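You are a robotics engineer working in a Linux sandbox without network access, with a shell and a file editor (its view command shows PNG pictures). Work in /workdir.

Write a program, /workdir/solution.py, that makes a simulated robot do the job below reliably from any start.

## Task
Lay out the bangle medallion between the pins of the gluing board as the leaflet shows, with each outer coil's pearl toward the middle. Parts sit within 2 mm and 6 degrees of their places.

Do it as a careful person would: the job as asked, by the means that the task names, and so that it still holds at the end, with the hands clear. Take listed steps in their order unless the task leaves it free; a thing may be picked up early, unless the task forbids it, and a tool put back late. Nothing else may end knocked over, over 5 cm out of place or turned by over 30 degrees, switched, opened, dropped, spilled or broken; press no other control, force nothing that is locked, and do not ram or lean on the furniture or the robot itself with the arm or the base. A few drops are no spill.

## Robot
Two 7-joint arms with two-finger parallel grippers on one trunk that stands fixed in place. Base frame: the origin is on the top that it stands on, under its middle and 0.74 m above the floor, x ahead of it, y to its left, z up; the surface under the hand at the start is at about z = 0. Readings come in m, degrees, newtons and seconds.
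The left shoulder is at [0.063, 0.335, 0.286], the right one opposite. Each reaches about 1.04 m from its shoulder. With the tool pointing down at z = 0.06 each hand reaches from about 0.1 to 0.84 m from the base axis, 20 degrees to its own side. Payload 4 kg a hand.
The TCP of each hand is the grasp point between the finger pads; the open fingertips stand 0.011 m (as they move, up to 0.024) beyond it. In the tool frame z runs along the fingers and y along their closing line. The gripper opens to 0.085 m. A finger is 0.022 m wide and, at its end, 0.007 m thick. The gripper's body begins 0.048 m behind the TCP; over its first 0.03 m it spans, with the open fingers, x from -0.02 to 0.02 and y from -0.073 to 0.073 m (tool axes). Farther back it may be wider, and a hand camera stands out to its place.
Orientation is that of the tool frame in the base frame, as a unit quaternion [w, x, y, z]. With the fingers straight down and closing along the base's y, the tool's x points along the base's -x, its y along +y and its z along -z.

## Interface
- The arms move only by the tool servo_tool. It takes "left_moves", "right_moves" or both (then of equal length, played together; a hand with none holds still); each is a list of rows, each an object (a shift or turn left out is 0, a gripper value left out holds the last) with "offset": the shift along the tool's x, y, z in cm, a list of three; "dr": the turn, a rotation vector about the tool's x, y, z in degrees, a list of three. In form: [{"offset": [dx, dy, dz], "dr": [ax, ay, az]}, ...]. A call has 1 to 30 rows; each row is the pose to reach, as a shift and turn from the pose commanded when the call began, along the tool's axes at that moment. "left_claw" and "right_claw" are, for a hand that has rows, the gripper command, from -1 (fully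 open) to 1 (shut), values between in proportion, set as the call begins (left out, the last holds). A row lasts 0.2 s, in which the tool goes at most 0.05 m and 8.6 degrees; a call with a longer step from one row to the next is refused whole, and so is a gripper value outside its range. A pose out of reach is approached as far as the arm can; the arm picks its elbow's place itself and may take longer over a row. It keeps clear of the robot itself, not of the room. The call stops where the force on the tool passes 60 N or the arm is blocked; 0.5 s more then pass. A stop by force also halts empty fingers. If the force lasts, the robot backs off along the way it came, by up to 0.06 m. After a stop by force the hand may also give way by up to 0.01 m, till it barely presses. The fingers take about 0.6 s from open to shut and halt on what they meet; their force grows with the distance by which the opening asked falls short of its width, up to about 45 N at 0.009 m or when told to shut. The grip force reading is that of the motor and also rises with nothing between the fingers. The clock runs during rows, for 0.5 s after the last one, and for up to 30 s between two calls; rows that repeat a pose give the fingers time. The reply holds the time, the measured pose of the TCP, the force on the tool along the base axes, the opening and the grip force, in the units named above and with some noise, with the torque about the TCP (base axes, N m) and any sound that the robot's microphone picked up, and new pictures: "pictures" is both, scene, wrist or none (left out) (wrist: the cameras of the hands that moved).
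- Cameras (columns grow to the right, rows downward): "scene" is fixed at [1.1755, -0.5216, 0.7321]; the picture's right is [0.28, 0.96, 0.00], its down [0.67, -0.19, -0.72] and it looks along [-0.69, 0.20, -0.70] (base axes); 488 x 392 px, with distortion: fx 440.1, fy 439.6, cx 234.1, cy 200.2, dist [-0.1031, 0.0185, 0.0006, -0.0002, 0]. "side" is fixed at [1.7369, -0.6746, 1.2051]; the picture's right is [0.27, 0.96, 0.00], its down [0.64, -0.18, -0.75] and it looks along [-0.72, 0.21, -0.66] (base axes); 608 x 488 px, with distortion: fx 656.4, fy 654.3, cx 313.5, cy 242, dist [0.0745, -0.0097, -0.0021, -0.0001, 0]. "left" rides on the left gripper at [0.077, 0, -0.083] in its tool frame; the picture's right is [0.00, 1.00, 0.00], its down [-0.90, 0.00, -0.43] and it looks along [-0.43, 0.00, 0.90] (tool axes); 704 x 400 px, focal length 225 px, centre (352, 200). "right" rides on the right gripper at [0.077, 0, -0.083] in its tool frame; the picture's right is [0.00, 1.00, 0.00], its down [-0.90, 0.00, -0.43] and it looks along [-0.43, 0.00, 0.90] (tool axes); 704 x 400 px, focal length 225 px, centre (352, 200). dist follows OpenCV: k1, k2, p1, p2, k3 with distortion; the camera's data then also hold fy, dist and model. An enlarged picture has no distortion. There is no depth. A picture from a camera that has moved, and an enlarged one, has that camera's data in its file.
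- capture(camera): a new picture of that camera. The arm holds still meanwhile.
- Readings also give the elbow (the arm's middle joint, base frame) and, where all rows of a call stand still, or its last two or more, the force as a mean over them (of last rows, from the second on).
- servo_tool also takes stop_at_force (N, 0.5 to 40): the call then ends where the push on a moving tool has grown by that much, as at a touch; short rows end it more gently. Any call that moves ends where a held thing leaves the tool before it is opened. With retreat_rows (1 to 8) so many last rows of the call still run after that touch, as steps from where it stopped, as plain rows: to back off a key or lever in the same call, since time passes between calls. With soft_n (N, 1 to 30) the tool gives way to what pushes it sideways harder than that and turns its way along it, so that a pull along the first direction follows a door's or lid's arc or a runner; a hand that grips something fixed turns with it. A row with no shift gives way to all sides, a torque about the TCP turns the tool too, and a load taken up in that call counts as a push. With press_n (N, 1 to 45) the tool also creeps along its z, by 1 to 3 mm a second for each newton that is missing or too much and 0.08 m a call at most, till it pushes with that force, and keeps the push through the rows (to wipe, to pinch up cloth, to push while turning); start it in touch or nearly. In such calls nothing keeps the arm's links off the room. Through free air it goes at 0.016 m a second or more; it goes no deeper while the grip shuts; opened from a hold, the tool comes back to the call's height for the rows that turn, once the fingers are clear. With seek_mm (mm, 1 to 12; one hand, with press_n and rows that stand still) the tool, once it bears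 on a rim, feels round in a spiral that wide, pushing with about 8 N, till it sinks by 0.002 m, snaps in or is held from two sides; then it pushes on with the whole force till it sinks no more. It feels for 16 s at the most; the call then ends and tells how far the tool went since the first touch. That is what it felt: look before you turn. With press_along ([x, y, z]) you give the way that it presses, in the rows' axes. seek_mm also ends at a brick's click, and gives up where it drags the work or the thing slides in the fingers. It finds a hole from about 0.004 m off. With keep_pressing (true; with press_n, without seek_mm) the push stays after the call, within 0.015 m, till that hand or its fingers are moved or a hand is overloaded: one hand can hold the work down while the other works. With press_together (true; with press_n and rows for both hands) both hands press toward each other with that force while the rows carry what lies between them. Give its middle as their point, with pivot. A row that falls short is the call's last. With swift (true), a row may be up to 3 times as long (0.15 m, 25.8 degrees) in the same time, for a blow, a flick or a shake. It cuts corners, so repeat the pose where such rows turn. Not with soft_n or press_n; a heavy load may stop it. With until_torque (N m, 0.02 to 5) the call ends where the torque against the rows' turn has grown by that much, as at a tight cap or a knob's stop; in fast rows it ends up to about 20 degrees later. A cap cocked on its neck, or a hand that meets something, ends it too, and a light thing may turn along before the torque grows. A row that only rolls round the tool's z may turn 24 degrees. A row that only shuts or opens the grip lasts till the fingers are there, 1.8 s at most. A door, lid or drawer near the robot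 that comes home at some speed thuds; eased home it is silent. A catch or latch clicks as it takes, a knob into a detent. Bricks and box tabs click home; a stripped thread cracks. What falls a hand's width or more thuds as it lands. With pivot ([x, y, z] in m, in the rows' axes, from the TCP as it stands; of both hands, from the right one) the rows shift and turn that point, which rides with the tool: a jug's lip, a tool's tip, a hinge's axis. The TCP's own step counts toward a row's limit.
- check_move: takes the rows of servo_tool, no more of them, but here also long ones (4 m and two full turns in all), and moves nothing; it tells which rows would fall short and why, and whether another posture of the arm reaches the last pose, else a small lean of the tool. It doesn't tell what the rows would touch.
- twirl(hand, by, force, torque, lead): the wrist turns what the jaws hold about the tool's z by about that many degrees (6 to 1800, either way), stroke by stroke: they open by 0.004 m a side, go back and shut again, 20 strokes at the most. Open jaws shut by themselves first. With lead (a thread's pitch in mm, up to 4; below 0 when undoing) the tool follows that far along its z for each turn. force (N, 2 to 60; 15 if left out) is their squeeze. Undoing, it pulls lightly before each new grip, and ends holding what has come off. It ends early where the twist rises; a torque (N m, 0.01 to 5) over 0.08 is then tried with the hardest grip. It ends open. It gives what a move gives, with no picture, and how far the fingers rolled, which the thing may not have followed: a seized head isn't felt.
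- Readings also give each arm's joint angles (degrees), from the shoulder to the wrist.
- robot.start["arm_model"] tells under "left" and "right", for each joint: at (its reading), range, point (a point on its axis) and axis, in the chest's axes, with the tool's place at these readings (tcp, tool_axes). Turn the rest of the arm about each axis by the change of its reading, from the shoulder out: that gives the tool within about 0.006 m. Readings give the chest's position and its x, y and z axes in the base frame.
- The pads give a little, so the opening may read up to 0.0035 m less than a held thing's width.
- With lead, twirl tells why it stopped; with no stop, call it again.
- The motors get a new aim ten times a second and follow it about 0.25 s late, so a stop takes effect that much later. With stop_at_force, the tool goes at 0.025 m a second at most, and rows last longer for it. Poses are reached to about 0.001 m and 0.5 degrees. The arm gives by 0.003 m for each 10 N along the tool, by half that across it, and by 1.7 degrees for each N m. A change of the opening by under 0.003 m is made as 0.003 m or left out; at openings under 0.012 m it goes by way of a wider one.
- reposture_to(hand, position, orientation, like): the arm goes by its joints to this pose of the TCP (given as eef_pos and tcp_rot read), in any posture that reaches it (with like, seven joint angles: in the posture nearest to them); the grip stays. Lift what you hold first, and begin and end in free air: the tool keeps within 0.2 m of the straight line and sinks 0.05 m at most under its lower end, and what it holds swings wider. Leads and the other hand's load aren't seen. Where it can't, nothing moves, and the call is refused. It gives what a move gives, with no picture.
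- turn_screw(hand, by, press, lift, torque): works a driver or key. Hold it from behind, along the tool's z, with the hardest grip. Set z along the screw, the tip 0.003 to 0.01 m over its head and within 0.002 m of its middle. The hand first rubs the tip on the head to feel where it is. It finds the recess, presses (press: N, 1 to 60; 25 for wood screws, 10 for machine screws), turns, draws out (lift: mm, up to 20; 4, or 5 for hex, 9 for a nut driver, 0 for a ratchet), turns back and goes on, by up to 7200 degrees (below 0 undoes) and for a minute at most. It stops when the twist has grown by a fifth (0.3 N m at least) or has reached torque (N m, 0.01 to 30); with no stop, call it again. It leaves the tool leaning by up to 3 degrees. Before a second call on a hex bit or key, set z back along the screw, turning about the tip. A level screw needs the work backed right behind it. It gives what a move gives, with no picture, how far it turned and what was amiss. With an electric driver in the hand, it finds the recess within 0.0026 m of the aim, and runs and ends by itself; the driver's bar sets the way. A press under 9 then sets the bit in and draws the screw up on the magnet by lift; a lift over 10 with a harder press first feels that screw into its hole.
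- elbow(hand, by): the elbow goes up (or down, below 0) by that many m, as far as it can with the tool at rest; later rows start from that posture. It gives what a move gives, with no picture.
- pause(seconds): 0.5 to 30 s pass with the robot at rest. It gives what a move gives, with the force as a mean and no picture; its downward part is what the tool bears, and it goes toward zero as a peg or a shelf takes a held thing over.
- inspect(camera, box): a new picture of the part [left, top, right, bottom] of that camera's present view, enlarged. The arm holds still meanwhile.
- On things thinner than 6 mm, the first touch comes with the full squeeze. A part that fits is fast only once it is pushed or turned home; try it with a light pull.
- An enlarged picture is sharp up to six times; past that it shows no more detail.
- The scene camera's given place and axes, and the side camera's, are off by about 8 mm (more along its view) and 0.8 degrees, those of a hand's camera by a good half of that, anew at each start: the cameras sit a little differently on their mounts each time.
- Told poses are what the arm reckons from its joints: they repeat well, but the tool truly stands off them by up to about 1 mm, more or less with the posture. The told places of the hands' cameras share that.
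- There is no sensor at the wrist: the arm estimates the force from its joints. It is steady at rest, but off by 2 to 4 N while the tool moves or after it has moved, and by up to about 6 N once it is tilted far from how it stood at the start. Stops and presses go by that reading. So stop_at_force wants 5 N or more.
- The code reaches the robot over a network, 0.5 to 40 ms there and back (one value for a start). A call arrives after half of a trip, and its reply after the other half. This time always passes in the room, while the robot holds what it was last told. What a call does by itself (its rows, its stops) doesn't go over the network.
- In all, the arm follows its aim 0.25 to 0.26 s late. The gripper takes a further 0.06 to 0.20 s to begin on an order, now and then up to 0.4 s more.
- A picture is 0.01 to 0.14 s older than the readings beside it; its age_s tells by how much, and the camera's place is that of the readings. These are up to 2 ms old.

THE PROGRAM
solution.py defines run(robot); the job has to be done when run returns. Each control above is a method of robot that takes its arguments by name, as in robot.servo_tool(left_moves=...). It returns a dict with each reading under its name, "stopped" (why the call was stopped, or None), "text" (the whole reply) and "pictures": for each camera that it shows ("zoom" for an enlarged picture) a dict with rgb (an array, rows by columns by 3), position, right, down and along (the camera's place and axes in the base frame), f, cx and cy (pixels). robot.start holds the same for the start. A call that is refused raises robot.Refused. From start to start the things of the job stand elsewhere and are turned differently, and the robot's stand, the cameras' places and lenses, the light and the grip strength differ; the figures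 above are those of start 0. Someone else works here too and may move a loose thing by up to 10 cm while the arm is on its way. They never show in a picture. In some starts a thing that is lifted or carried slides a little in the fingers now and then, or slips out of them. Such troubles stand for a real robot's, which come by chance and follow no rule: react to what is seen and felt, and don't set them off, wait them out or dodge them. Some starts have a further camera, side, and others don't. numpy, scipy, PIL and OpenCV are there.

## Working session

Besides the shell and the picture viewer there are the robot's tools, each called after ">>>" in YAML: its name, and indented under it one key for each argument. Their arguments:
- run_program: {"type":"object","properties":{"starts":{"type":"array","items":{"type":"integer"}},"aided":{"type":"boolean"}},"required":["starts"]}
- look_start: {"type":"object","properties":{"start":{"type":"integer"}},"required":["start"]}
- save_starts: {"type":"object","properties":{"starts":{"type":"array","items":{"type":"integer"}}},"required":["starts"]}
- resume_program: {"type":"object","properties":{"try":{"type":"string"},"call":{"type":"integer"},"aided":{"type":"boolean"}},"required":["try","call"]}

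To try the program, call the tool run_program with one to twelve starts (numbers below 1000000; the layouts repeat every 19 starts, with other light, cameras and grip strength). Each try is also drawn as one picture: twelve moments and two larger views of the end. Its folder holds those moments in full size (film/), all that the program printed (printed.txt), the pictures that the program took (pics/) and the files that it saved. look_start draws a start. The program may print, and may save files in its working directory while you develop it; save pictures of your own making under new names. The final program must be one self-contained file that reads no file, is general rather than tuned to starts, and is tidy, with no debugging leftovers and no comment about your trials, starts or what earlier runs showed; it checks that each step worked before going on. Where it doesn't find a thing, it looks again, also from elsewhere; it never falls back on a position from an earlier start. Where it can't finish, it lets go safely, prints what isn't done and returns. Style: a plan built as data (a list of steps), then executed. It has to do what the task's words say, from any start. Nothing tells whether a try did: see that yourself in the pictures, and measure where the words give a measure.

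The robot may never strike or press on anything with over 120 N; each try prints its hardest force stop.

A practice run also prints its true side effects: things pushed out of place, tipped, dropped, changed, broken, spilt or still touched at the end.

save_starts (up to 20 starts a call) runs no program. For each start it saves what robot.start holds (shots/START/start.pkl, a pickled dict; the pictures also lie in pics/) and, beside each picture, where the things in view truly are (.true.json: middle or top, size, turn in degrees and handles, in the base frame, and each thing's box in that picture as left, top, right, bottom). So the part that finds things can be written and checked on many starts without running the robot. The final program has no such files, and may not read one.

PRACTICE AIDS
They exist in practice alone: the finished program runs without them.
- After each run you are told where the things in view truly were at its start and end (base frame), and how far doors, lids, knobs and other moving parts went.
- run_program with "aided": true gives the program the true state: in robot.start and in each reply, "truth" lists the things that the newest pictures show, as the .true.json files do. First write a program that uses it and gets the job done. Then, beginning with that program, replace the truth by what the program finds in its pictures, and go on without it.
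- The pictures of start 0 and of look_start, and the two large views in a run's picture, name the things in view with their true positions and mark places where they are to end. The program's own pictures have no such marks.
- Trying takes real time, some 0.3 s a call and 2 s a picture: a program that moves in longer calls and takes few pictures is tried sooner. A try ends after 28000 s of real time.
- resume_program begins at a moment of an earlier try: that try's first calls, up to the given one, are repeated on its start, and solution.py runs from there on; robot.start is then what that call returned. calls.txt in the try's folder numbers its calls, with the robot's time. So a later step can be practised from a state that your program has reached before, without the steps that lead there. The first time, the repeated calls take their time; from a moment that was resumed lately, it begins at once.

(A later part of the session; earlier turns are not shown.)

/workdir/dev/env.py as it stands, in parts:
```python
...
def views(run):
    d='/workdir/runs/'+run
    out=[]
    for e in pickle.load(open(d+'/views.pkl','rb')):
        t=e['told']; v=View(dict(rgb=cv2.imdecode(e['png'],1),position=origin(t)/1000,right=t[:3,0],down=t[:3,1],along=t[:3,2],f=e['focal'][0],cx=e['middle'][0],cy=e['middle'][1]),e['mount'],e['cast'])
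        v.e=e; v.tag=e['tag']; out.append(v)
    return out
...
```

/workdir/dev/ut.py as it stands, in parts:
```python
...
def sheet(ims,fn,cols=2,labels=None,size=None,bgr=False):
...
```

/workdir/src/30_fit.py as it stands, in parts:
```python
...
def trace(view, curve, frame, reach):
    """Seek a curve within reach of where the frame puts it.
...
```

```bash
cd /workdir; wc -l src/*; cut -c1-210 runs/011_start1/trace.txt | sed -n '7,110p'
```

```text
   18 src/00_head.py
   79 src/10_geometry.py
   86 src/20_view.py
   86 src/30_fit.py
   80 src/40_board.py
  140 src/45_parts.py
  140 src/50_arm.py
  109 src/60_ground.py
   26 src/70_plan.py
  344 src/80_job.py
 1108 total
mount [-3.12 -0.98  6.71 -0.08  0.17  0.57] board [ 496.87 -449.65   17.68] -134.89 cast [ 0.01 -0.02  0.01]
  view 6 survey t24 p[ 429.  -511.8  316.8] h-105 tw281 lean0 wr534 q [-70  28 -70  87  27  84  75] F [0.5 2.  0.6] op 85.3/0
  view 7 survey t24 p[ 429.  -511.8  316.8] h-105 tw281 lean0 wr534 q [-70  28 -70  87  27  84  75] F [0.5 2.  0.6] op 85.3/0
  view 8 survey t26 p[ 525.7 -536.2  315.7] h-105 tw278 lean0 wr613 q [-53  40 -62  66  35  92  74] F [-0.4  0.4  0.3] op 85.3/0
  view 9 survey t26 p[ 525.7 -536.2  315.7] h-105 tw278 lean0 wr613 q [-53  40 -62  66  35  92  74] F [-0.4  0.4  0.3] op 85.3/0
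  view 10 survey t32 p[ 564.  -388.1  317.4] h75 tw81 lean0 wr611 q [ -17   29  -19   68   10   84 -105] F [0.6 0.3 1.3] op 85.3/0
  view 11 survey t32 p[ 564.  -388.1  317.4] h75 tw81 lean0 wr611 q [ -17   29  -19   68   10   84 -105] F [0.6 0.3 1.3] op 85.3/0
  view 12 survey t33 p[ 467.9 -363.1  317.2] h76 tw79 lean0 wr534 q [ -21   16  -22   88    6   78 -106] F [ 0.7 -0.3  0.7] op 85.3/0
  view 13 survey t33 p[ 467.9 -363.1  317.2] h76 tw79 lean0 wr534 q [ -21   16  -22   88    6   78 -106] F [ 0.7 -0.3  0.7] op 85.3/0
survey cpu 10.2 [('centre piece', 472, -196, 0), ('coil', 681, -566, 0), ('coil', 623, -605, 0), ('coil', 562, -563, 0), ('coil', 657, -470, 0), ('coil', 517, -627, 0), ('coil', 624, -340, 0), ('coil', 627, -52
== centre piece
  view 14 look_down_at t45 p[ 437.6 -134.8   82.8] h120 tw92 lean0 wr442 q [   7   37  -29  108   26   42 -111] F [-0.1  1.1  1.4] op 85.3/0
    locate centre piece [14] at [ 471.8  -196.26    0.26] yaw 0.0 lean 0.6 moved [ 1.42 -1.35  0.26] 0.0 share 1.00
    locate centre piece [14] at [ 471.64 -196.29    0.43] yaw 0.0 lean 1.9 moved [ -0.24   0.12 -17.57] 0.0 share 1.00
  grip p[ 471.7 -196.2   27.7] h125 tw106 lean0 wr439 held [ 0.1 -0.  27.5] cpu 0.4
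  view 15 pick t47 p[ 472.2 -196.6   72.5] h125 tw107 lean1 wr445 q [ -3  39 -30 107  28  41 -98] F [-0.9  1.7  0.6] op 42.4/0
    locate centre piece [15] at [ 471.64 -196.94   -0.2 ] yaw -0.0 lean 0.3 moved [-0.16 -0.69 -0.46] -0.0 share 1.00
    locate centre piece [14, 15] at [ 471.61 -196.7    -0.7 ] yaw 0.0 lean 0.8 moved [-0.03  0.25 -0.5 ] 0.0 share 0.79
    lower True err [-0.25 -0.37  0.24] F [0.4 1.1 1.6] 
  view 16 check_hold t55 p[ 471.7 -196.5   27.2] h125 tw107 lean0 wr439 q [   1   44  -25  108   30   35 -100] F [0.7 0.6 0.7] op 29.6/18
    locate centre piece [16] at [ 472.65 -196.39   -0.11] yaw 0.0 lean 0.4 moved [1.04 0.31 0.59] -0.0 share 0.74
    held [ 0.5  -0.86 27.31]
  view 17 check_board t59 p[ 495.3 -449.4   75.5] h95 tw110 lean0 wr464 q [-31  39 -24 103  22  43 -89] F [-1.1  1.2 -0.6] op 29.6/19
    board [ 496.77 -449.44   17.83] -134.84
  view 18 check_hold t59 p[ 495.3 -449.4   75.5] h95 tw110 lean0 wr464 q [-31  39 -24 103  22  43 -89] F [-1.1  1.2 -0.6] op 29.6/19
    locate centre piece [18] at [ 495.42 -449.57   48.59] yaw -30.1 lean 0.2 moved [-0.67  0.3   0.4 ] 0.0 share 0.72
    held [ 0.15 -0.22 26.91]
    lower True err [ 0.27  0.17 -0.04] F [-0.2 -1.3  2. ] 
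  view 19 check_hold t68 p[ 497.  -449.1   45.1] h95 tw110 lean0 wr460 q [-29  42 -21 104  23  39 -90] F [-0.2 -1.3  2. ] op 29.6/18
    locate centre piece [19] at [ 497.62 -449.42   17.78] yaw -29.9 lean 0.4 moved [ 0.54 -0.11 -0.41] -0.0 share 0.64
    held [ 0.31 -0.75 27.32]
    lower True err [ 0.3  -0.06  0.36] F [ 0.4  0.6 -0.5] 
  view 20 check_hold t69 p[ 496.5 -449.    45.9] h95 tw109 lean1 wr459 q [-28  42 -21 104  23  39 -90] F [ 0.4  0.6 -0.5] op 29.6/18
    locate centre piece [20] at [ 496.71 -449.28   19.21] yaw -29.9 lean 0.3 moved [-0.39  0.32  0.63] -0.0 share 0.64
    held [-0.04 -0.39 26.69]
  view 21 verify t72 p[ 496.8 -448.7   73. ] h95 tw109 lean1 wr464 q [-30  39 -23 103  23  43 -90] F [-0.4  1.  -0.7] op 34.9/0
    locate centre piece [21] at [ 496.85 -449.79   17.81] yaw -134.8 lean 0.3 moved [ 0.07 -0.34 -0.02] -0.0 share 0.79
  seated centre piece True [ 0.19  0.29 -0.02 -0.07  0.29  0.  ]
  seated centre piece True [ 0.19  0.29 -0.02 -0.07  0.29  0.  ]
== coil 1
  view 22 look_down_at t73 p[ 561.9 -495.3   80.5] h90 tw108 lean0 wr540 q [-31  46 -22  86  20  52 -87] F [-0.7  0.3  0.4] op 85.3/0
    locate coil [22] at [ 564.51 -563.52    0.54] yaw -100.3 lean 4.4 moved [0.64 0.38 0.54] -100.3 share 0.98
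    locate coil [22] at [ 562.54 -562.87   18.65] yaw 149.6 lean 18.5 moved [-1.34  1.04  0.65] 149.6 share 0.58
  grip p[ 564.7 -562.9   28.5] h80 tw104 lean0 wr558 held [ 0.6  0.1 27.9] cpu 0.7
  view 23 pick t76 p[ 565.  -563.    73.3] h80 tw104 lean0 wr565 q [-36  49 -20  80  19  55 -89] F [-2.9  1.3  0.6] op 43.3/0
    locate coil [23] at [ 564.76 -563.49    0.39] yaw -102.1 lean 0.3 moved [ 0.24  0.03 -0.14] -1.8 share 0.97
    locate coil [22, 23] at [ 564.81 -562.83   -0.62] yaw -101.9 lean 0.5 moved [ 0.05  0.66 -1.01] 0.2 share 0.94
    lower True err [-0.68  0.03 -0.31] F [0.4 1.4 0.7] 
  view 24 check_hold t84 p[ 564.5 -562.1   26.9] h80 tw104 lean0 wr557 q [-35  53 -18  82  19  48 -90] F [0.3 1.6 0.6] op 28.3/19
    locate coil [24] at [ 564.43 -562.85   -0.38] yaw -99.0 lean 1.1 moved [-0.38 -0.02  0.23] 2.9 share 0.97
    held [ 0.68 -0.05 27.29]
  view 25 check_board t90 p[ 460.8 -485.9   75.3] h-136 tw246 lean1 wr440 q [-57  49 -56 107  50  53  22] F [0.2 0.2 0.3] op 28.3/19
    board [ 496.97 -449.51   18.07] -134.92
  view 26 check_hold t90 p[ 460.8 -485.9   75.3] h-136 tw246 lean1 wr440 q [-57  49 -56 107  50  53  22] F [0.2 0.2 0.3] op 28.3/19
    locate coil [26] at [ 462.61 -483.48   47.59] yaw 42.7 lean 0.4 moved [ 1.03  1.42 -0.44] -2.7 share 0.89
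    held [ 2.4  -0.34 27.77]
    lower True err [-0.4   0.21  0.19] F [-0.6  0.2  1.4] 
  view 27 check_hold t98 p[ 460.  -486.6   53.4] h-133 tw249 lean2 wr433 q [-57  51 -55 108  54  50  22] F [-0.6  0.2  1.4] op 28.3/18
    locate coil [27] at [ 462.06 -483.77   26.12] yaw 47.2 lean 0.5 moved [0.07 0.14 0.39] 1.8 share 0.82
    held [ 2.57 -0.39 27.38]
    lower True err [ 0.2  -0.08 -0.18] F [-0.3 -0.4  0.7] 
  view 28 check_hold t103 p[ 460.5 -486.9   45.6] h-135 tw247 lean1 wr431 q [-56  51 -53 108  54  49  19] F [-0.3 -0.4  0.7] op 28.3/18
    locate coil [28] at [ 462.56 -484.64   18.09] yaw 45.1 lean 0.2 moved [-0.01 -0.23 -0.2 ] -0.1 share 0.92
    held [ 2.39 -0.23 27.58]
  view 29 verify t106 p[ 460.4 -487.2   73.5] h-135 tw247 lean1 wr436 q [-58  49 -57 107  51  52  21] F [-0.2  1.9 -1.1] op 34.9/0
    locate coil [29] at [ 463.11 -484.11   18.51] yaw 44.4 lean 0.4 moved [0.81 0.17 0.44] -0.7 share 0.99
  seated coil 1 True [ 0.69 -0.46  0.44  0.11 -0.36 -0.68]
  seated coil 1 True [ 0.69 -0.46  0.44  0.11 -0.36 -0.68]
== coil 2
  view 30 look_down_at t107 p[ 573.9 -566.1   80. ] h-140 tw244 lean0 wr576 q [-50  60 -54  76  48  68  32] F [0.4 1.9 0.8] op 85.3/0
    locate coil [30] at [ 626.48 -519.54   -0.  ] yaw 50.6 lean 1.1 moved [ 0.1   2.11 -0.  ] 50.6 share 0.99
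    locate coil [30] NONE
  grip p[ 626.3 -519.6   27.9] h-165 tw213 lean0 wr599 held [ 0.2  0.  27.9] cpu 0.6
  view 31 pick t109 p[ 627.3 -520.    73.2] h-165 tw213 lean0 wr606 q [-39  60 -46  69  43  68   7] F [-2.4 -0.7  0.2] op 43.3/0
    locate coil [31] at [ 627.14 -519.45    0.72] yaw 49.6 lean 0.3 moved [0.66 0.09 0.72] -1.0 share 0.98
    locate coil [30, 31] at [ 626.09 -519.63   -0.8 ] yaw 49.2 lean 1.6 moved [-1.05 -0.18 -1.53] -0.4 share 0.92
    lower True err [0.27 0.45 0.26] F [0.  1.4 0.9] 
  view 32 check_hold t117 p[ 626.2 -519.2   27.4] h-165 tw213 lean0 wr599 q [-39  64 -46  71  46  63   5] F [-0.1  1.4  0.8] op 26.5/0
    locate coil [32] NONE
!! check_hold it isn't in the fingers
== coil 2
  view 33 look_down_at t121 p[ 593.1 -493.    81.1] h-160 tw216 lean0 wr567 q [-42  57 -50  79  45  65   6] F [-0.9  0.9 -1.2] op 85.3/0
    locate coil [33] at [ 658.2  -467.18    0.51] yaw -25.4 lean 2.5 moved [0.82 0.47 0.51] -25.4 share 0.98
    locate coil [33] NONE
  grip p[ 658.  -466.9   28.4] h120 tw132 lean0 wr616 held [ 0.3 -0.1 27.9] cpu 0.6
  view 34 pick t125 p[ 657.7 -466.6   71.9] h120 tw132 lean0 wr621 q [-26  57 -30  65  28  64 -64] F [-0.9 -0.5  0.4] op 43.3/0
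    locate coil [34] at [ 658.55 -467.46   -0.36] yaw -26.4 lean 0.8 moved [ 0.35 -0.28 -0.87] -1.0 share 0.95
    locate coil [33, 34] at [ 658.06 -466.81   -1.54] yaw -27.5 lean 1.0 moved [-0.49  0.65 -1.18] -1.1 share 0.85
    lower True err [-0.01 -0.04  0.4 ] F [-0.7  1.1  0. ] 
  view 35 check_hold t130 p[ 657.8 -466.2   26.7] h120 tw133 lean0 wr615 q [-26  61 -30  66  30  60 -65] F [0.4 1.2 0.3] op 28.8/16
    locate coil [35] at [ 658.43 -466.12   -0.69] yaw -24.9 lean 1.7 moved [0.38 0.69 0.85] 2.5 share 0.90
    held [ 0.31 -0.49 27.39]
  view 36 check_board t135 p[ 496.5 -498.7   75.2] h-125 tw255 lean1 wr471 q [-55  52 -58 100  53  57  31] F [ 1.9 -0.2  0.1] op 28.8/16
    board [ 496.87 -449.13   17.94] -134.93
  view 37 check_hold t135 p[ 496.5 -498.7   75.2] h-125 tw255 lean1 wr471 q [-55  52 -58 100  53  57  31] F [ 1.9 -0.2  0.1] op 28.8/16
    locate coil [37] at [ 498.41 -496.38   47.83] yaw 90.7 lean 0.2 moved [1.47 1.87 0.02] 1.2 share 0.85
    held [ 2.69 -0.38 27.4 ]
    lower True err [ 0.24 -0.55  0.25] F [ 0.2 -0.5  0.3] 
  view 38 check_hold t143 p[ 495.3 -501.1   56.5] h-126 tw255 lean1 wr468 q [-55  54 -56 101  55  55  29] F [ 0.2 -0.5  0.3] op 28.8/17
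    locate coil [38] at [ 497.26 -499.06   29.42] yaw 90.2 lean 0.1 moved [ 0.08 -0.27  0.29] 0.5 share 0.83
    held [ 2.52 -0.15 27.11]
    lower True err [ 0.28 -0.52  0.14] F [-0.8  0.5 -0.2] 
  view 39 check_hold t148 p[ 495.2 -500.8   56.4] h-127 tw254 lean1 wr468 q [-55  54 -56 101  55  55  29] F [-0.8  0.5 -0.2] op 28.8/16
    locate coil [39] at [ 497.15 -499.07   29.04] yaw 89.8 lean 0.2 moved [-0.03 -0.3  -0.29] 0.1 share 0.82
```

```bash
cd /workdir; cat > dev/tr.sh <<'E'
#!/bin/bash
# tr.sh run [pattern]: short trace
grep -v -E '^  view .*(survey|calibrate|seek_board|check_board)' /workdir/runs/$1/trace.txt | sed -E 's/ q \[[^]]*\]//; s/ +/ /g; s/\[ /[/g; s/ \]/]/g' | cut -c1-${W:-170}
E
chmod +x dev/tr.sh; dev/tr.sh 011_start1 | grep -E '^==|held|seated|!!|STOP' | sed -n '14,200p' | tr '\n' ' ' | sed 's/==/\n==/g'; echo; dev/tr.sh 011_start1 | sed -n '/== coil 7/,$p' | head -60
cd dev; python - <<'E'
from env import *
V=views('011_start1')
sheet([V[i].rgb for i in (31,32,35,37)],'a.png',2,[31,32,35,37])
E
```

```text
 held [2.39 -0.23 27.58]  seated coil 1 True [0.69 -0.46 0.44 0.11 -0.36 -0.68]  seated coil 1 True [0.69 -0.46 0.44 0.11 -0.36 -0.68] 
== coil 2  grip p[626.3 -519.6 27.9] h-165 tw213 lean0 wr599 held [0.2 0. 27.9] cpu 0.6 !! check_hold it isn't in the fingers 
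== coil 2  grip p[658. -466.9 28.4] h120 tw132 lean0 wr616 held [0.3 -0.1 27.9] cpu 0.6  held [0.31 -0.49 27.39]  held [2.69 -0.38 27.4]  held [2.52 -0.15 27.11]  held [2.26 0. 27.4]  held [2.04 0.01 27.2]  seated coil 2 True [0.09 0.18 0.34 0.36 -0.18 -0.04]  seated coil 2 True [0.09 0.18 0.34 0.36 -0.18 -0.04] 
== coil 3  grip p[626.8 -335.8 28.4] h-145 tw215 lean0 wr571 held [-0. -0.2 27.9] cpu 0.7  held [-1.1 -0.39 29.29]  held [-1.11 -0.05 29.39]  held [-0.67 -0.26 29.07]  held [-0.65 -0.18 29.31]  held [-0.69 -0.12 29.84]  seated coil 3 True [-0.14 -0.88 -0.01 0.4 -0.15 2.32]  seated coil 3 True [-0.14 -0.88 -0.01 0.4 -0.15 2.32] 
== coil 4  grip p[517.3 -626. 27.7] h-120 tw272 lean0 wr546 held [-0.2 0.4 27.9] cpu 0.7  held [-0.44 -0.79 25.71]  held [-2.66 -0.88 24.96]  held [-2.2 -0.77 25.25]  held [-2.43 -0.63 25.37]  seated coil 4 True [0.31 0.29 0.11 -0.29 -0.34 -1.25]  seated coil 4 True [0.31 0.29 0.11 -0.29 -0.34 -1.25] 
== coil 5  grip p[623.8 -604.5 27.7] h85 tw110 lean0 wr628 held [-0.1 -0.2 27.9] cpu 0.6  held [-0.78 -0.25 27.62]  held [0.62 -0.38 28.02]  held [1.21 -0.37 27.61]  held [1.06 -0.31 27.69]  seated coil 5 True [-0.23 0.28 -0.15 0.5 -1.13 0.26]  seated coil 5 True [-0.23 0.28 -0.15 0.5 -1.13 0.26] 
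== coil 6  grip p[682.8 -564.5 28.8] h-150 tw230 lean0 wr667 held [-0.4 0.3 27.9] cpu 0.6  held [-0.95 -1. 28.4]  held [-0.98 -0.66 28.1]  held [-0.3 -0.5 27.86]  held [-0.18 -0.4 27.93]  seated coil 6 True [-0.49 -0.21 -0.2 0.05 -0.96 -0.73]  seated coil 6 True [-0.49 -0.21 -0.2 0.05 -0.96 -0.73] 
== coil 7  grip p[735.7 -454.8 28.] h-105 tw265 lean0 wr690 held [0. -0.2 27.9] cpu 0.5  held [1.7 0.42 28.15]  held [-0.5 0.59 28.01]  held [-0.19 0.77 28.04]  held [-0.22 0.73 28.29]  held [-0.84 0.88 28.05]  seated coil 7 False [0.58 -0.43 0.37 0.96 -1.96 -10.28]  seated coil 7 False [0.58 -0.34 0.28 1.1 -2.49 -12.] 
== coil 7  grip p[566.1 -560.4 28.2] h-180 tw204 lean0 wr558 held [0.2 -0.1 27.9] cpu 0.7  held [-0.9 -0.81 29.39]  held [-2.23 0. 29.87]  held [-2.42 -0.02 29.39]  held [-2.2 -0.14 29.52]  seated coil 7 False [-2.7 1.09 3.22 -2.64 2.73 17.26]  seated coil 7 False None 
== coil 7 
== coil 7
 view 75 look_down_at t289 p[689.5 -507.9 80.4] h-130 tw246 lean0 wr664 F [-0.3 0.6 -0.6] op 85.3/0
 locate coil [75] at [735.51 -454.72 0.01] yaw 129.6 lean 1.4 moved [-0.11 1.43 0.01] 129.6 share 0.98
 locate coil [75] at [737.58 -453.23 17.86] yaw 4.0 lean 17.0 moved [1.96 2.92 -0.14] 4.0 share 0.54
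 grip p[735.7 -454.8 28.] h-105 tw265 lean0 wr690 held [0. -0.2 27.9] cpu 0.5
 view 76 pick t291 p[735.1 -456. 72.6] h-105 tw265 lean0 wr695 F [0. -0.2 1.2] op 42.8/0
 locate coil [76] at [735.56 -456.27 0.15] yaw 129.7 lean 0.4 moved [0.05 -1.55 0.14] 0.1 share 0.96
 locate coil [75, 76] at [735.42 -456.84 -0.63] yaw 128.8 lean 1.0 moved [-0.14 -0.57 -0.78] -0.9 share 0.56
 lower True err [0.8 -1.29 0.48] F [-0.1 -0.4 -0.3] 
 view 77 check_hold t299 p[736.3 -458.2 27.7] h-105 tw265 lean0 wr691 F [-0.1 -0.4 -0.3] op 30.0/17
 locate coil [77] at [737.12 -456.82 -0.46] yaw 128.7 lean 1.8 moved [1.7 0.02 0.17] -0.1 share 0.90
 held [1.7 0.42 28.15]
 board [497.19 -449.46 18.17] -134.95
 view 79 check_hold t306 p[463.1 -411.7 76.5] h82 tw91 lean2 wr423 F [-0.3 0.5 1.1] op 30.0/17
 locate coil [79] at [462.57 -411.88 48.49] yaw -35.6 lean 0.3 moved [0.15 2.2 0.08] 9.5 share 0.88
 held [-0.5 0.59 28.01]
 lower True err [0.05 0.66 -0.2] F [-0.2 0.8 0.1] 
 view 80 check_hold t313 p[463.1 -413.9 56.2] h72 tw81 lean2 wr421 F [-0.2 0.8 0.1] op 30.0/17
 locate coil [80] at [462.17 -414.36 28.17] yaw -43.1 lean 0.6 moved [-0.26 -0.24 -0.02] 2.3 share 0.82
 held [-0.19 0.77 28.04]
 lower True err [-0.42 0.92 -0.14] F [-1.3 0.4 0.] 
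 view 81 check_hold t317 p[462.7 -413.5 56.1] h70 tw80 lean2 wr418 F [-1.3 0.4 0.] op 30.0/16
 locate coil [81] at [462.08 -413.81 27.81] yaw -45.5 lean 0.3 moved [0.05 0.01 -0.26] -0.4 share 0.85
 held [-0.22 0.73 28.29]
 lower True err [0.11 -0.24 -0.32] F [-0.1 0.3 1.5] 
 view 82 check_hold t320 p[463.3 -414.7 56.] h70 tw80 lean1 wr422 F [-0.1 0.3 1.5] op 30.0/16
 locate coil [82] at [462.52 -414.26 27.94] yaw -44.8 lean 0.4 moved [0.07 0.64 0.22] 0.2 share 0.84
 held [-0.84 0.88 28.05]
 view 83 verify t323 p[462.9 -414.4 73.6] h70 tw80 lean1 wr424 F [-2. 1. 0.6] op 35.3/0
 locate coil [83] at [462.55 -415.49 18.54] yaw -55.2 lean 2.2 moved [0.1 -0.71 0.37] -10.3 share 0.96
 seated coil 7 False [0.58 -0.43 0.37 0.96 -1.96 -10.28]
 view 84 look_down_at t325 p[462.4 -346.2 99.7] h90 tw92 lean0 wr421 F [0.1 -0.9 -0.2] op 85.3/0
 locate coil [83, 84] at [462.61 -415.42 18.45] yaw -57.0 lean 2.7 moved [0.17 -0.65 0.28] -12.0 share 0.97
 seated coil 7 False [0.58 -0.34 0.28 1.1 -2.49 -12.]
== coil 7
 view 85 look_down_at t328 p[462.3 -346.6 99.6] h90 tw91 lean0 wr423 F [-0.7 -1.1 1.3] op 85.3/0
 locate coil [85] NONE
 locate coil [85] NONE
 locate coil [85] NONE
 locate coil [85] at [495.75 -399.77 18.6] yaw -89.6 lean 1.7 moved [2.64 3.15 0.6] -89.6 share 0.98
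survey cpu 8.6 [('coil', 562, -559, 0), ('coil', 460, -419, 18), ('bangle', 215, -377, 16), ('bangle', 282, -307, 16), ('bangle', 348, -234, 16), ('pearl', 468, -291, 12)
 view 94 look_down_at t353 p[459.5 -352.1 99.5] h90 tw92 lean0 wr420 F [-0.7 0.5 1.3] op 85.3/0
 locate coil [94] NONE
 locate coil [94] NONE
 locate coil [94] NONE
 locate coil [94] at [496.29 -399.84 18.68] yaw -90.1 lean 1.8 moved [-2.9 3.12 0.68] -90.1 share 0.98
 view 95 look_down_at t355 p[575.3 -492.8 82.3] h80 tw97 lean0 wr552 F [-1. -0.3 -0.2] op 85.3/0
 locate coil [95] at [566.26 -560.3 0.3] yaw 45.5 lean 1.6 moved [0.07 0.65 0.3] 45.5 share 0.98
 locate coil [95] NONE
 locate coil [95] NONE
 grip p[566.1 -560.4 28.2] h-180 tw204 lean0 wr558 held [0.2 -0.1 27.9] cpu 0.7
 view 96 pick t359 p[565.2 -559.4 72.4] h180 tw204 lean0 wr562 F [-0.2 1.2 1.1] op 42.4/0
 locate coil [96] at [565.78 -561.21 0.44] yaw 45.1 lean 0.4 moved [-0.48 -0.91 0.14] -0.3 share 0.95
 locate coil [95, 96] at [566.12 -561.14 0.9] yaw 46.1 lean 0.2 moved [0.34 0.07 0.46] 1.0 share 0.56
 lower True err [0.16 -0.03 -0.54] F [-1. 0.2 -0.4] 
 view 97 check_hold t365 p[566.4 -561.4 28.9] h-180 tw204 lean0 wr558 F [-0.7 -1. 0.1] op 29.6/17
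 locate coil [97] at [565.5 -560.71 -0.49] yaw 45.4 lean 1.4 moved [-0.62 0.43 -1.39] -0.8 share 0.94
 held [-0.9 -0.81 29.39]
 board [496.89 -449.6 17.79] -134.77
 view 99 check_hold t370 p[461.7 -415.1 77.3] h90 tw100 lean2 wr427 F [-1.4 -0.3 0.6] op 29.6/17
```

View /workdir/dev/a.png

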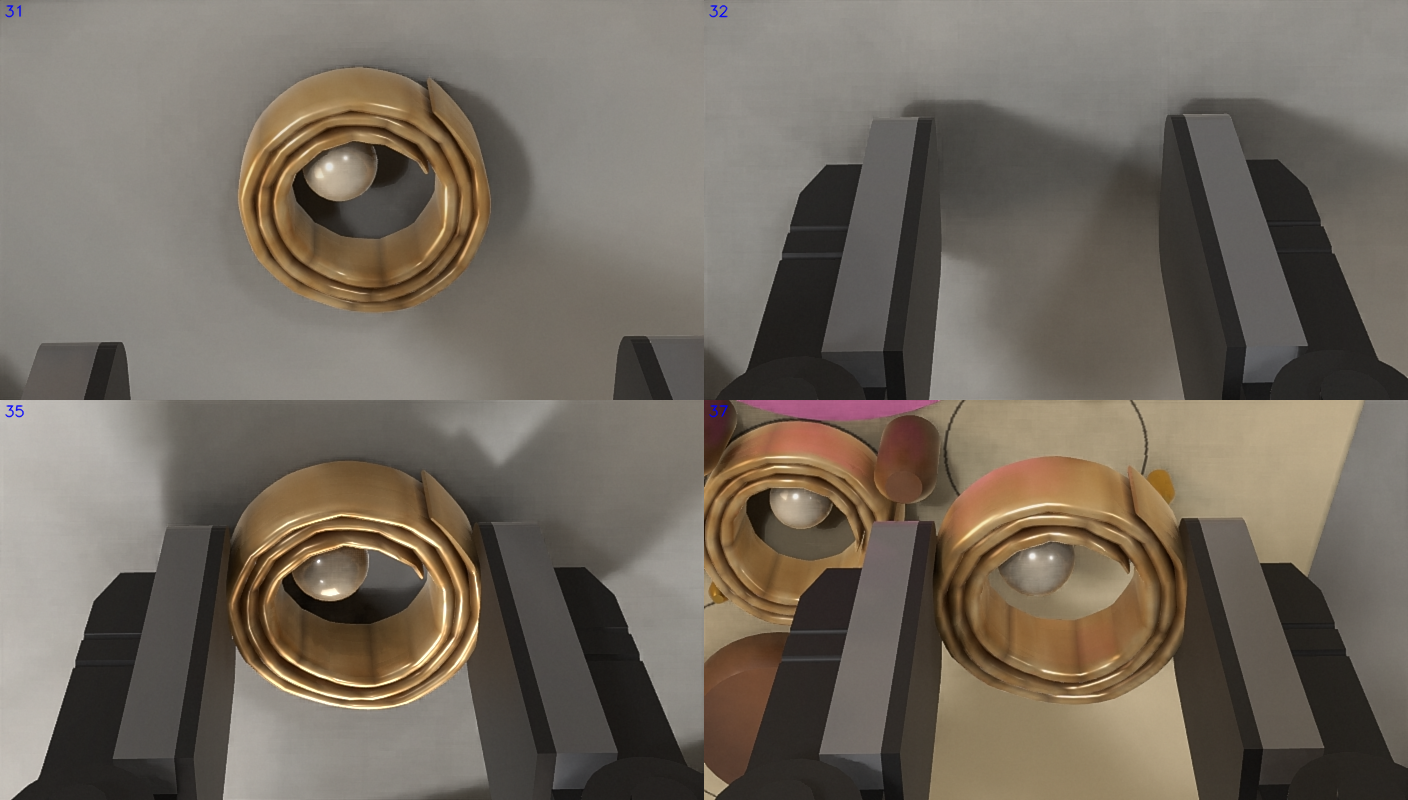

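```bash
cd /workdir && wc -l src/*.py && cat src/00_head.py src/10_geometry.py src/20_view.py src/30_fit.py
```

```text
   18 src/00_head.py
   79 src/10_geometry.py
   86 src/20_view.py
   86 src/30_fit.py
   80 src/40_board.py
  140 src/45_parts.py
  140 src/50_arm.py
  109 src/60_ground.py
   26 src/70_plan.py
  344 src/80_job.py
 1108 total
"""Lay out the bangle medallion between the pins of the gluing board.

Lengths are in mm and angles in degrees. Poses are 4 x 4 matrices in the base frame.
One arm does the job, guided by the camera on its hand: it finds the board, calibrates
the camera on it, surveys the table and then works through PLAN, part by part.
"""
from dataclasses import dataclass

import cv2
import numpy as np
from scipy import ndimage, optimize
from scipy.spatial.transform import Rotation


class Setback(Exception):
    """An attempt went wrong in a way that another attempt may put right."""


# ---------------------------------------------------------------- geometry

X, Y, Z = np.eye(3)
inverse = np.linalg.inv


def pose(position=(0, 0, 0), turn=(0, 0, 0)):
    """Poses from positions and rotation vectors; leading axes broadcast."""
    position, turn = np.broadcast_arrays(np.asarray(position, float), np.asarray(turn, float))
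    result = np.zeros(position.shape[:-1] + (4, 4))
    rotation = Rotation.from_rotvec(np.radians(turn).reshape(-1, 3)).as_matrix()
    result[..., :3, :3] = rotation.reshape(position.shape + (3,))
    result[..., :3, 3] = position
    result[..., 3, 3] = 1
    return result


def about(axis, angle):
    return pose(turn=np.multiply.outer(angle, axis))


def level(position, yaw=0.0):
    return pose(position, np.multiply.outer(yaw, Z))


def raised(frame, height):
    return pose(np.multiply.outer(height, Z)) @ frame


def origin(frame):
    return frame[..., :3, 3]


def turn_of(frame):
    return Rotation.from_matrix(frame[..., :3, :3]).as_rotvec(degrees=True)


def yaw_of(frame):
    return bearing(frame[..., :2, 0])


def lean_of(frame):
    return np.degrees(np.arccos(np.clip(np.abs(frame[..., 2, 2]), 0, 1)))


def apply(frame, points):
    return np.asarray(points, float) @ np.swapaxes(frame[..., :3, :3], -1, -2) + frame[..., None, :3, 3]


def bearing(vector):
    return np.degrees(np.arctan2(vector[..., 1], vector[..., 0]))


def toward(angle):
    angle = np.radians(angle)
    return np.stack([np.cos(angle), np.sin(angle), 0 * angle], -1)


def wrapped(angle):
    return (angle + 180) % 360 - 180


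def length(vector):
    return np.linalg.norm(vector, axis=-1)


def unit(vector):
    return vector / length(vector)[..., None]


def apart(first, second):
    """Level distance between two poses."""
    return length(origin(first)[..., :2] - origin(second)[..., :2])


def lattice(*axes):
    return np.stack(np.meshgrid(*axes, indexing="ij"), -1).reshape(-1, len(axes)).astype(float)


# ---------------------------------------------------------------- pictures

# A tone is a weighted sum of the logarithms of red, green and blue.
BRIGHT = (1 / 3, 1 / 3, 1 / 3)
WARM = (1, 0, -1)
PINK = (1, -2, 1)
GREEN = (-1, 1, 0)
RED = (1, -1, 0)
BROWN = (2 / 3, -1 / 3, -4 / 3)
PALE = (-2 / 3, 1 / 3, 4 / 3)


class View:
    """A picture with its camera: mount is its true pose in its told one, cast its colour cast."""

    def __init__(self, picture, mount=np.eye(4), cast=0.0):
        self.rgb = np.ascontiguousarray(picture["rgb"], np.uint8)
        axes = np.array([picture["right"], picture["down"], picture["along"]], float).T
        self.told = pose(1000 * np.array(picture["position"]), Rotation.from_matrix(axes).as_rotvec(degrees=True))
        self.mount = mount
        self.focal = np.array([picture["f"], picture.get("fy", picture["f"])])
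        self.middle = np.array([picture["cx"], picture["cy"]])
        self.distortion = picture.get("dist", (0, 0))[:2]
        self.logs = cv2.GaussianBlur(np.log(self.rgb + np.float32(10)), (0, 0), 0.7) - np.float32(cast)

    @property
    def camera(self):
        return self.told @ self.mount

    def pixels(self, points):
        seen = apply(inverse(self.camera), points)
        flat = seen[..., :2] / np.maximum(seen[..., 2:], 1e-3)
        square = np.minimum((flat ** 2).sum(-1, keepdims=True), 1.5)
        flat = flat * (1 + self.distortion[0] * square + self.distortion[1] * square ** 2)
        return np.clip(flat * self.focal + self.middle, -1e4, 1e4)

    def rays(self, pixels):
        return unit(np.column_stack([(pixels - self.middle) / self.focal, np.ones(len(pixels))]) @ self.camera[:3, :3].T)

    def grain(self, point):
        """What one pixel measures at that point."""
        return max((point - origin(self.camera)) @ self.camera[:3, 2], 20.0) / self.focal[0]

    def colours(self, points, blur=0.0):
        """Log colours at an array of points of shape (rows, columns, 3); NaN outside the picture."""
        logs = cv2.GaussianBlur(self.logs, (0, 0), blur) if blur > 0.7 else self.logs
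        where = self.pixels(points).astype(np.float32)
        return cv2.remap(logs, where, None, cv2.INTER_LINEAR, borderValue=(np.nan,) * 3)


class Chart:
    """A view redrawn as a square map of the xy plane of a frame."""

    def __init__(self, view, frame, half, step):
        self.frame, self.step, self.count = frame, step, int(half / step)
        ticks = np.arange(-self.count, self.count + 1) * step
        self.points = apply(frame, lattice(ticks, ticks, [0])).reshape(len(ticks), len(ticks), 3)
        logs = view.colours(self.points, 0.4 * step / view.grain(origin(frame)))
        self.seen = np.isfinite(logs).all(-1)
        fill = np.median(logs[self.seen], 0) if self.seen.any() else 0
        self.logs = np.where(self.seen[..., None], logs, fill).astype(np.float32)

    def tone(self, weights):
        return self.logs @ np.float32(weights)

    def band(self, image, inner, outer):
        """The mean of the image over a ring about each cell."""
        reach = int(outer / self.step) + 1
        radius = np.hypot(*np.ogrid[-reach:reach + 1, -reach:reach + 1]) * self.step
        kernel = np.clip(np.minimum(radius - inner if inner else np.inf, outer - radius) / self.step + 0.5, 0, 1)
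        return cv2.filter2D(np.float32(image), -1, np.float32(kernel / kernel.sum()))

    def peaks(self, score, spacing, least):
        """The cells of the local maxima of a score, best first."""
        top = ndimage.maximum_filter(score, 2 * int(spacing / self.step) + 1)
        cells = np.argwhere((score == top) & (score > least) & self.seen)
        return cells[np.argsort(-score[tuple(cells.T)])]

    def read(self, image, cells):
        cells = np.clip(np.rint(cells).astype(int), 0, 2 * self.count)
        return image[cells[..., 0], cells[..., 1]]

    def frame_at(self, cell, yaw=0.0):
        return self.frame @ level(np.append((np.asarray(cell) - self.count) * self.step, 0), yaw)


# ---------------------------------------------------------------- fitting outlines to pictures

@dataclass
class Curve:
    """A dark line (side 0), or a border whose tone is higher inside (1) or outside (-1); with no tone, any border."""
    points: np.ndarray
    tangents: np.ndarray
    tone: tuple = BRIGHT
    contrast: float = 0.08
    side: int = 0
    swell: float = 0.0          # the border of a tube or ball lies this far out from the points
    ground: tuple = (-9, 9)     # the warmth allowed on both sides of it
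    hole: tuple = None          # radius and height of a hole through which alone it shows


@dataclass
class Fit:
    frame: np.ndarray
    share: float                # of the curves' points in view, those that the pictures bear out
    count: int


def circle(radius, count, centre=(0, 0, 0), **traits):
    angles = np.arange(count) * 360 / count
    return Curve(centre + radius * toward(angles), toward(angles + 90), **traits)


def trace(view, curve, frame, reach):
    """Seek a curve within reach of where the frame puts it.

    Gives a row for each point found: the point, the normal of the plane of sight in which it
    was found and that plane's distance from the base origin; also how many points were in view.
    """
    eye = origin(view.camera)
    points, tangents = apply(frame, curve.points), curve.tangents @ frame[:3, :3].T
    outward = unit(np.cross(tangents, eye - points))
    step = max(view.grain(origin(frame)) / 2, 0.05)
    flank = max(int(round((0.3 if curve.side else 0.55) / step)), 3 if curve.side else 5)
    span = int(reach / step) + 2
    offsets = np.arange(-span - flank, span + flank + 1) * step + curve.swell
    colours = view.colours(points[:, None] + offsets[:, None] * outward[:, None])
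    if curve.hole:
        rim, local_eye = apply(inverse(frame), points + curve.swell * outward), origin(inverse(frame) @ view.camera)
        rim += (local_eye - rim) * (curve.hole[1] - rim[:, 2:]) / (local_eye[2] - rim[:, 2:])
        colours[length(rim[:, :2]) > curve.hole[0]] = np.nan
    inner, middle, outer = colours[:, :-2 * flank], colours[:, flank:-flank], colours[:, 2 * flank:]
    if curve.tone is None:
        strength = shape = length(inner - outer)
    elif curve.side:
        strength = shape = curve.side * (inner - outer) @ curve.tone
    else:
        strength = np.minimum((inner - middle) @ curve.tone, (outer - middle) @ curve.tone)
        shape = ((inner + outer) / 2 - middle) @ curve.tone
    allowed = (colours @ WARM > curve.ground[0]) & (colours @ WARM < curve.ground[1])
    strength = np.where(allowed[:, :-2 * flank] & allowed[:, 2 * flank:], strength, 0)
    nearness = 1 - 0.4 * np.abs(np.arange(-span, span + 1)) / span
    best = np.clip(np.argmax(np.nan_to_num(strength) * nearness, 1), 1, 2 * span - 1)
    rows = np.arange(len(points))
    before, at, after = (shape[rows, best + k] for k in (-1, 0, 1))
    nudge = np.clip(0.5 * (before - after) / np.minimum(before - 2 * at + after, -1e-6), -2, 2)
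    found = (strength[rows, best] > curve.contrast) & np.isfinite(nudge)
    spots = points + (offsets[best + flank] + step * nudge)[:, None] * outward
    normals = unit(np.cross(tangents, eye - spots))
    table = np.column_stack([curve.points, normals, normals @ eye - curve.swell])
    return table[found], int(np.isfinite(middle[:, span, 0]).sum())


def fit(views, curves, guess, slack, reaches):
    """Refine a pose on the views. slack tells how far the guess may be off: level, up, lean, yaw."""
    stiffness = np.diag(np.array(slack, float)[[0, 0, 1, 2, 2, 3]] ** -2)
    frame = guess
    for reach in reaches:
        traces = [trace(view, curve, frame, reach) for view in views for curve in curves]
        local, normals, distances = np.split(np.vstack([table for table, _ in traces]), [3, 6], 1)
        for _ in range(6):
            points = apply(frame, local)
            misses = (normals * points).sum(1) - distances[:, 0]
            slopes = np.hstack([normals, np.radians(np.cross(points - origin(frame), normals))])
            weighted = slopes.T * 6 / (1 + (4 * misses / reach) ** 2)
            drift = np.append(origin(frame) - origin(guess), turn_of(frame @ inverse(guess)))
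            change = -np.linalg.solve(weighted @ slopes + stiffness, weighted @ misses + stiffness @ drift)
            frame = pose(origin(frame) + change[:3], change[3:]) @ pose(-origin(frame)) @ frame
    count = int((np.abs(misses) < 0.45 * reaches[-1]).sum())
    return Fit(frame, count / max(sum(seen for _, seen in traces), 1), count)
```

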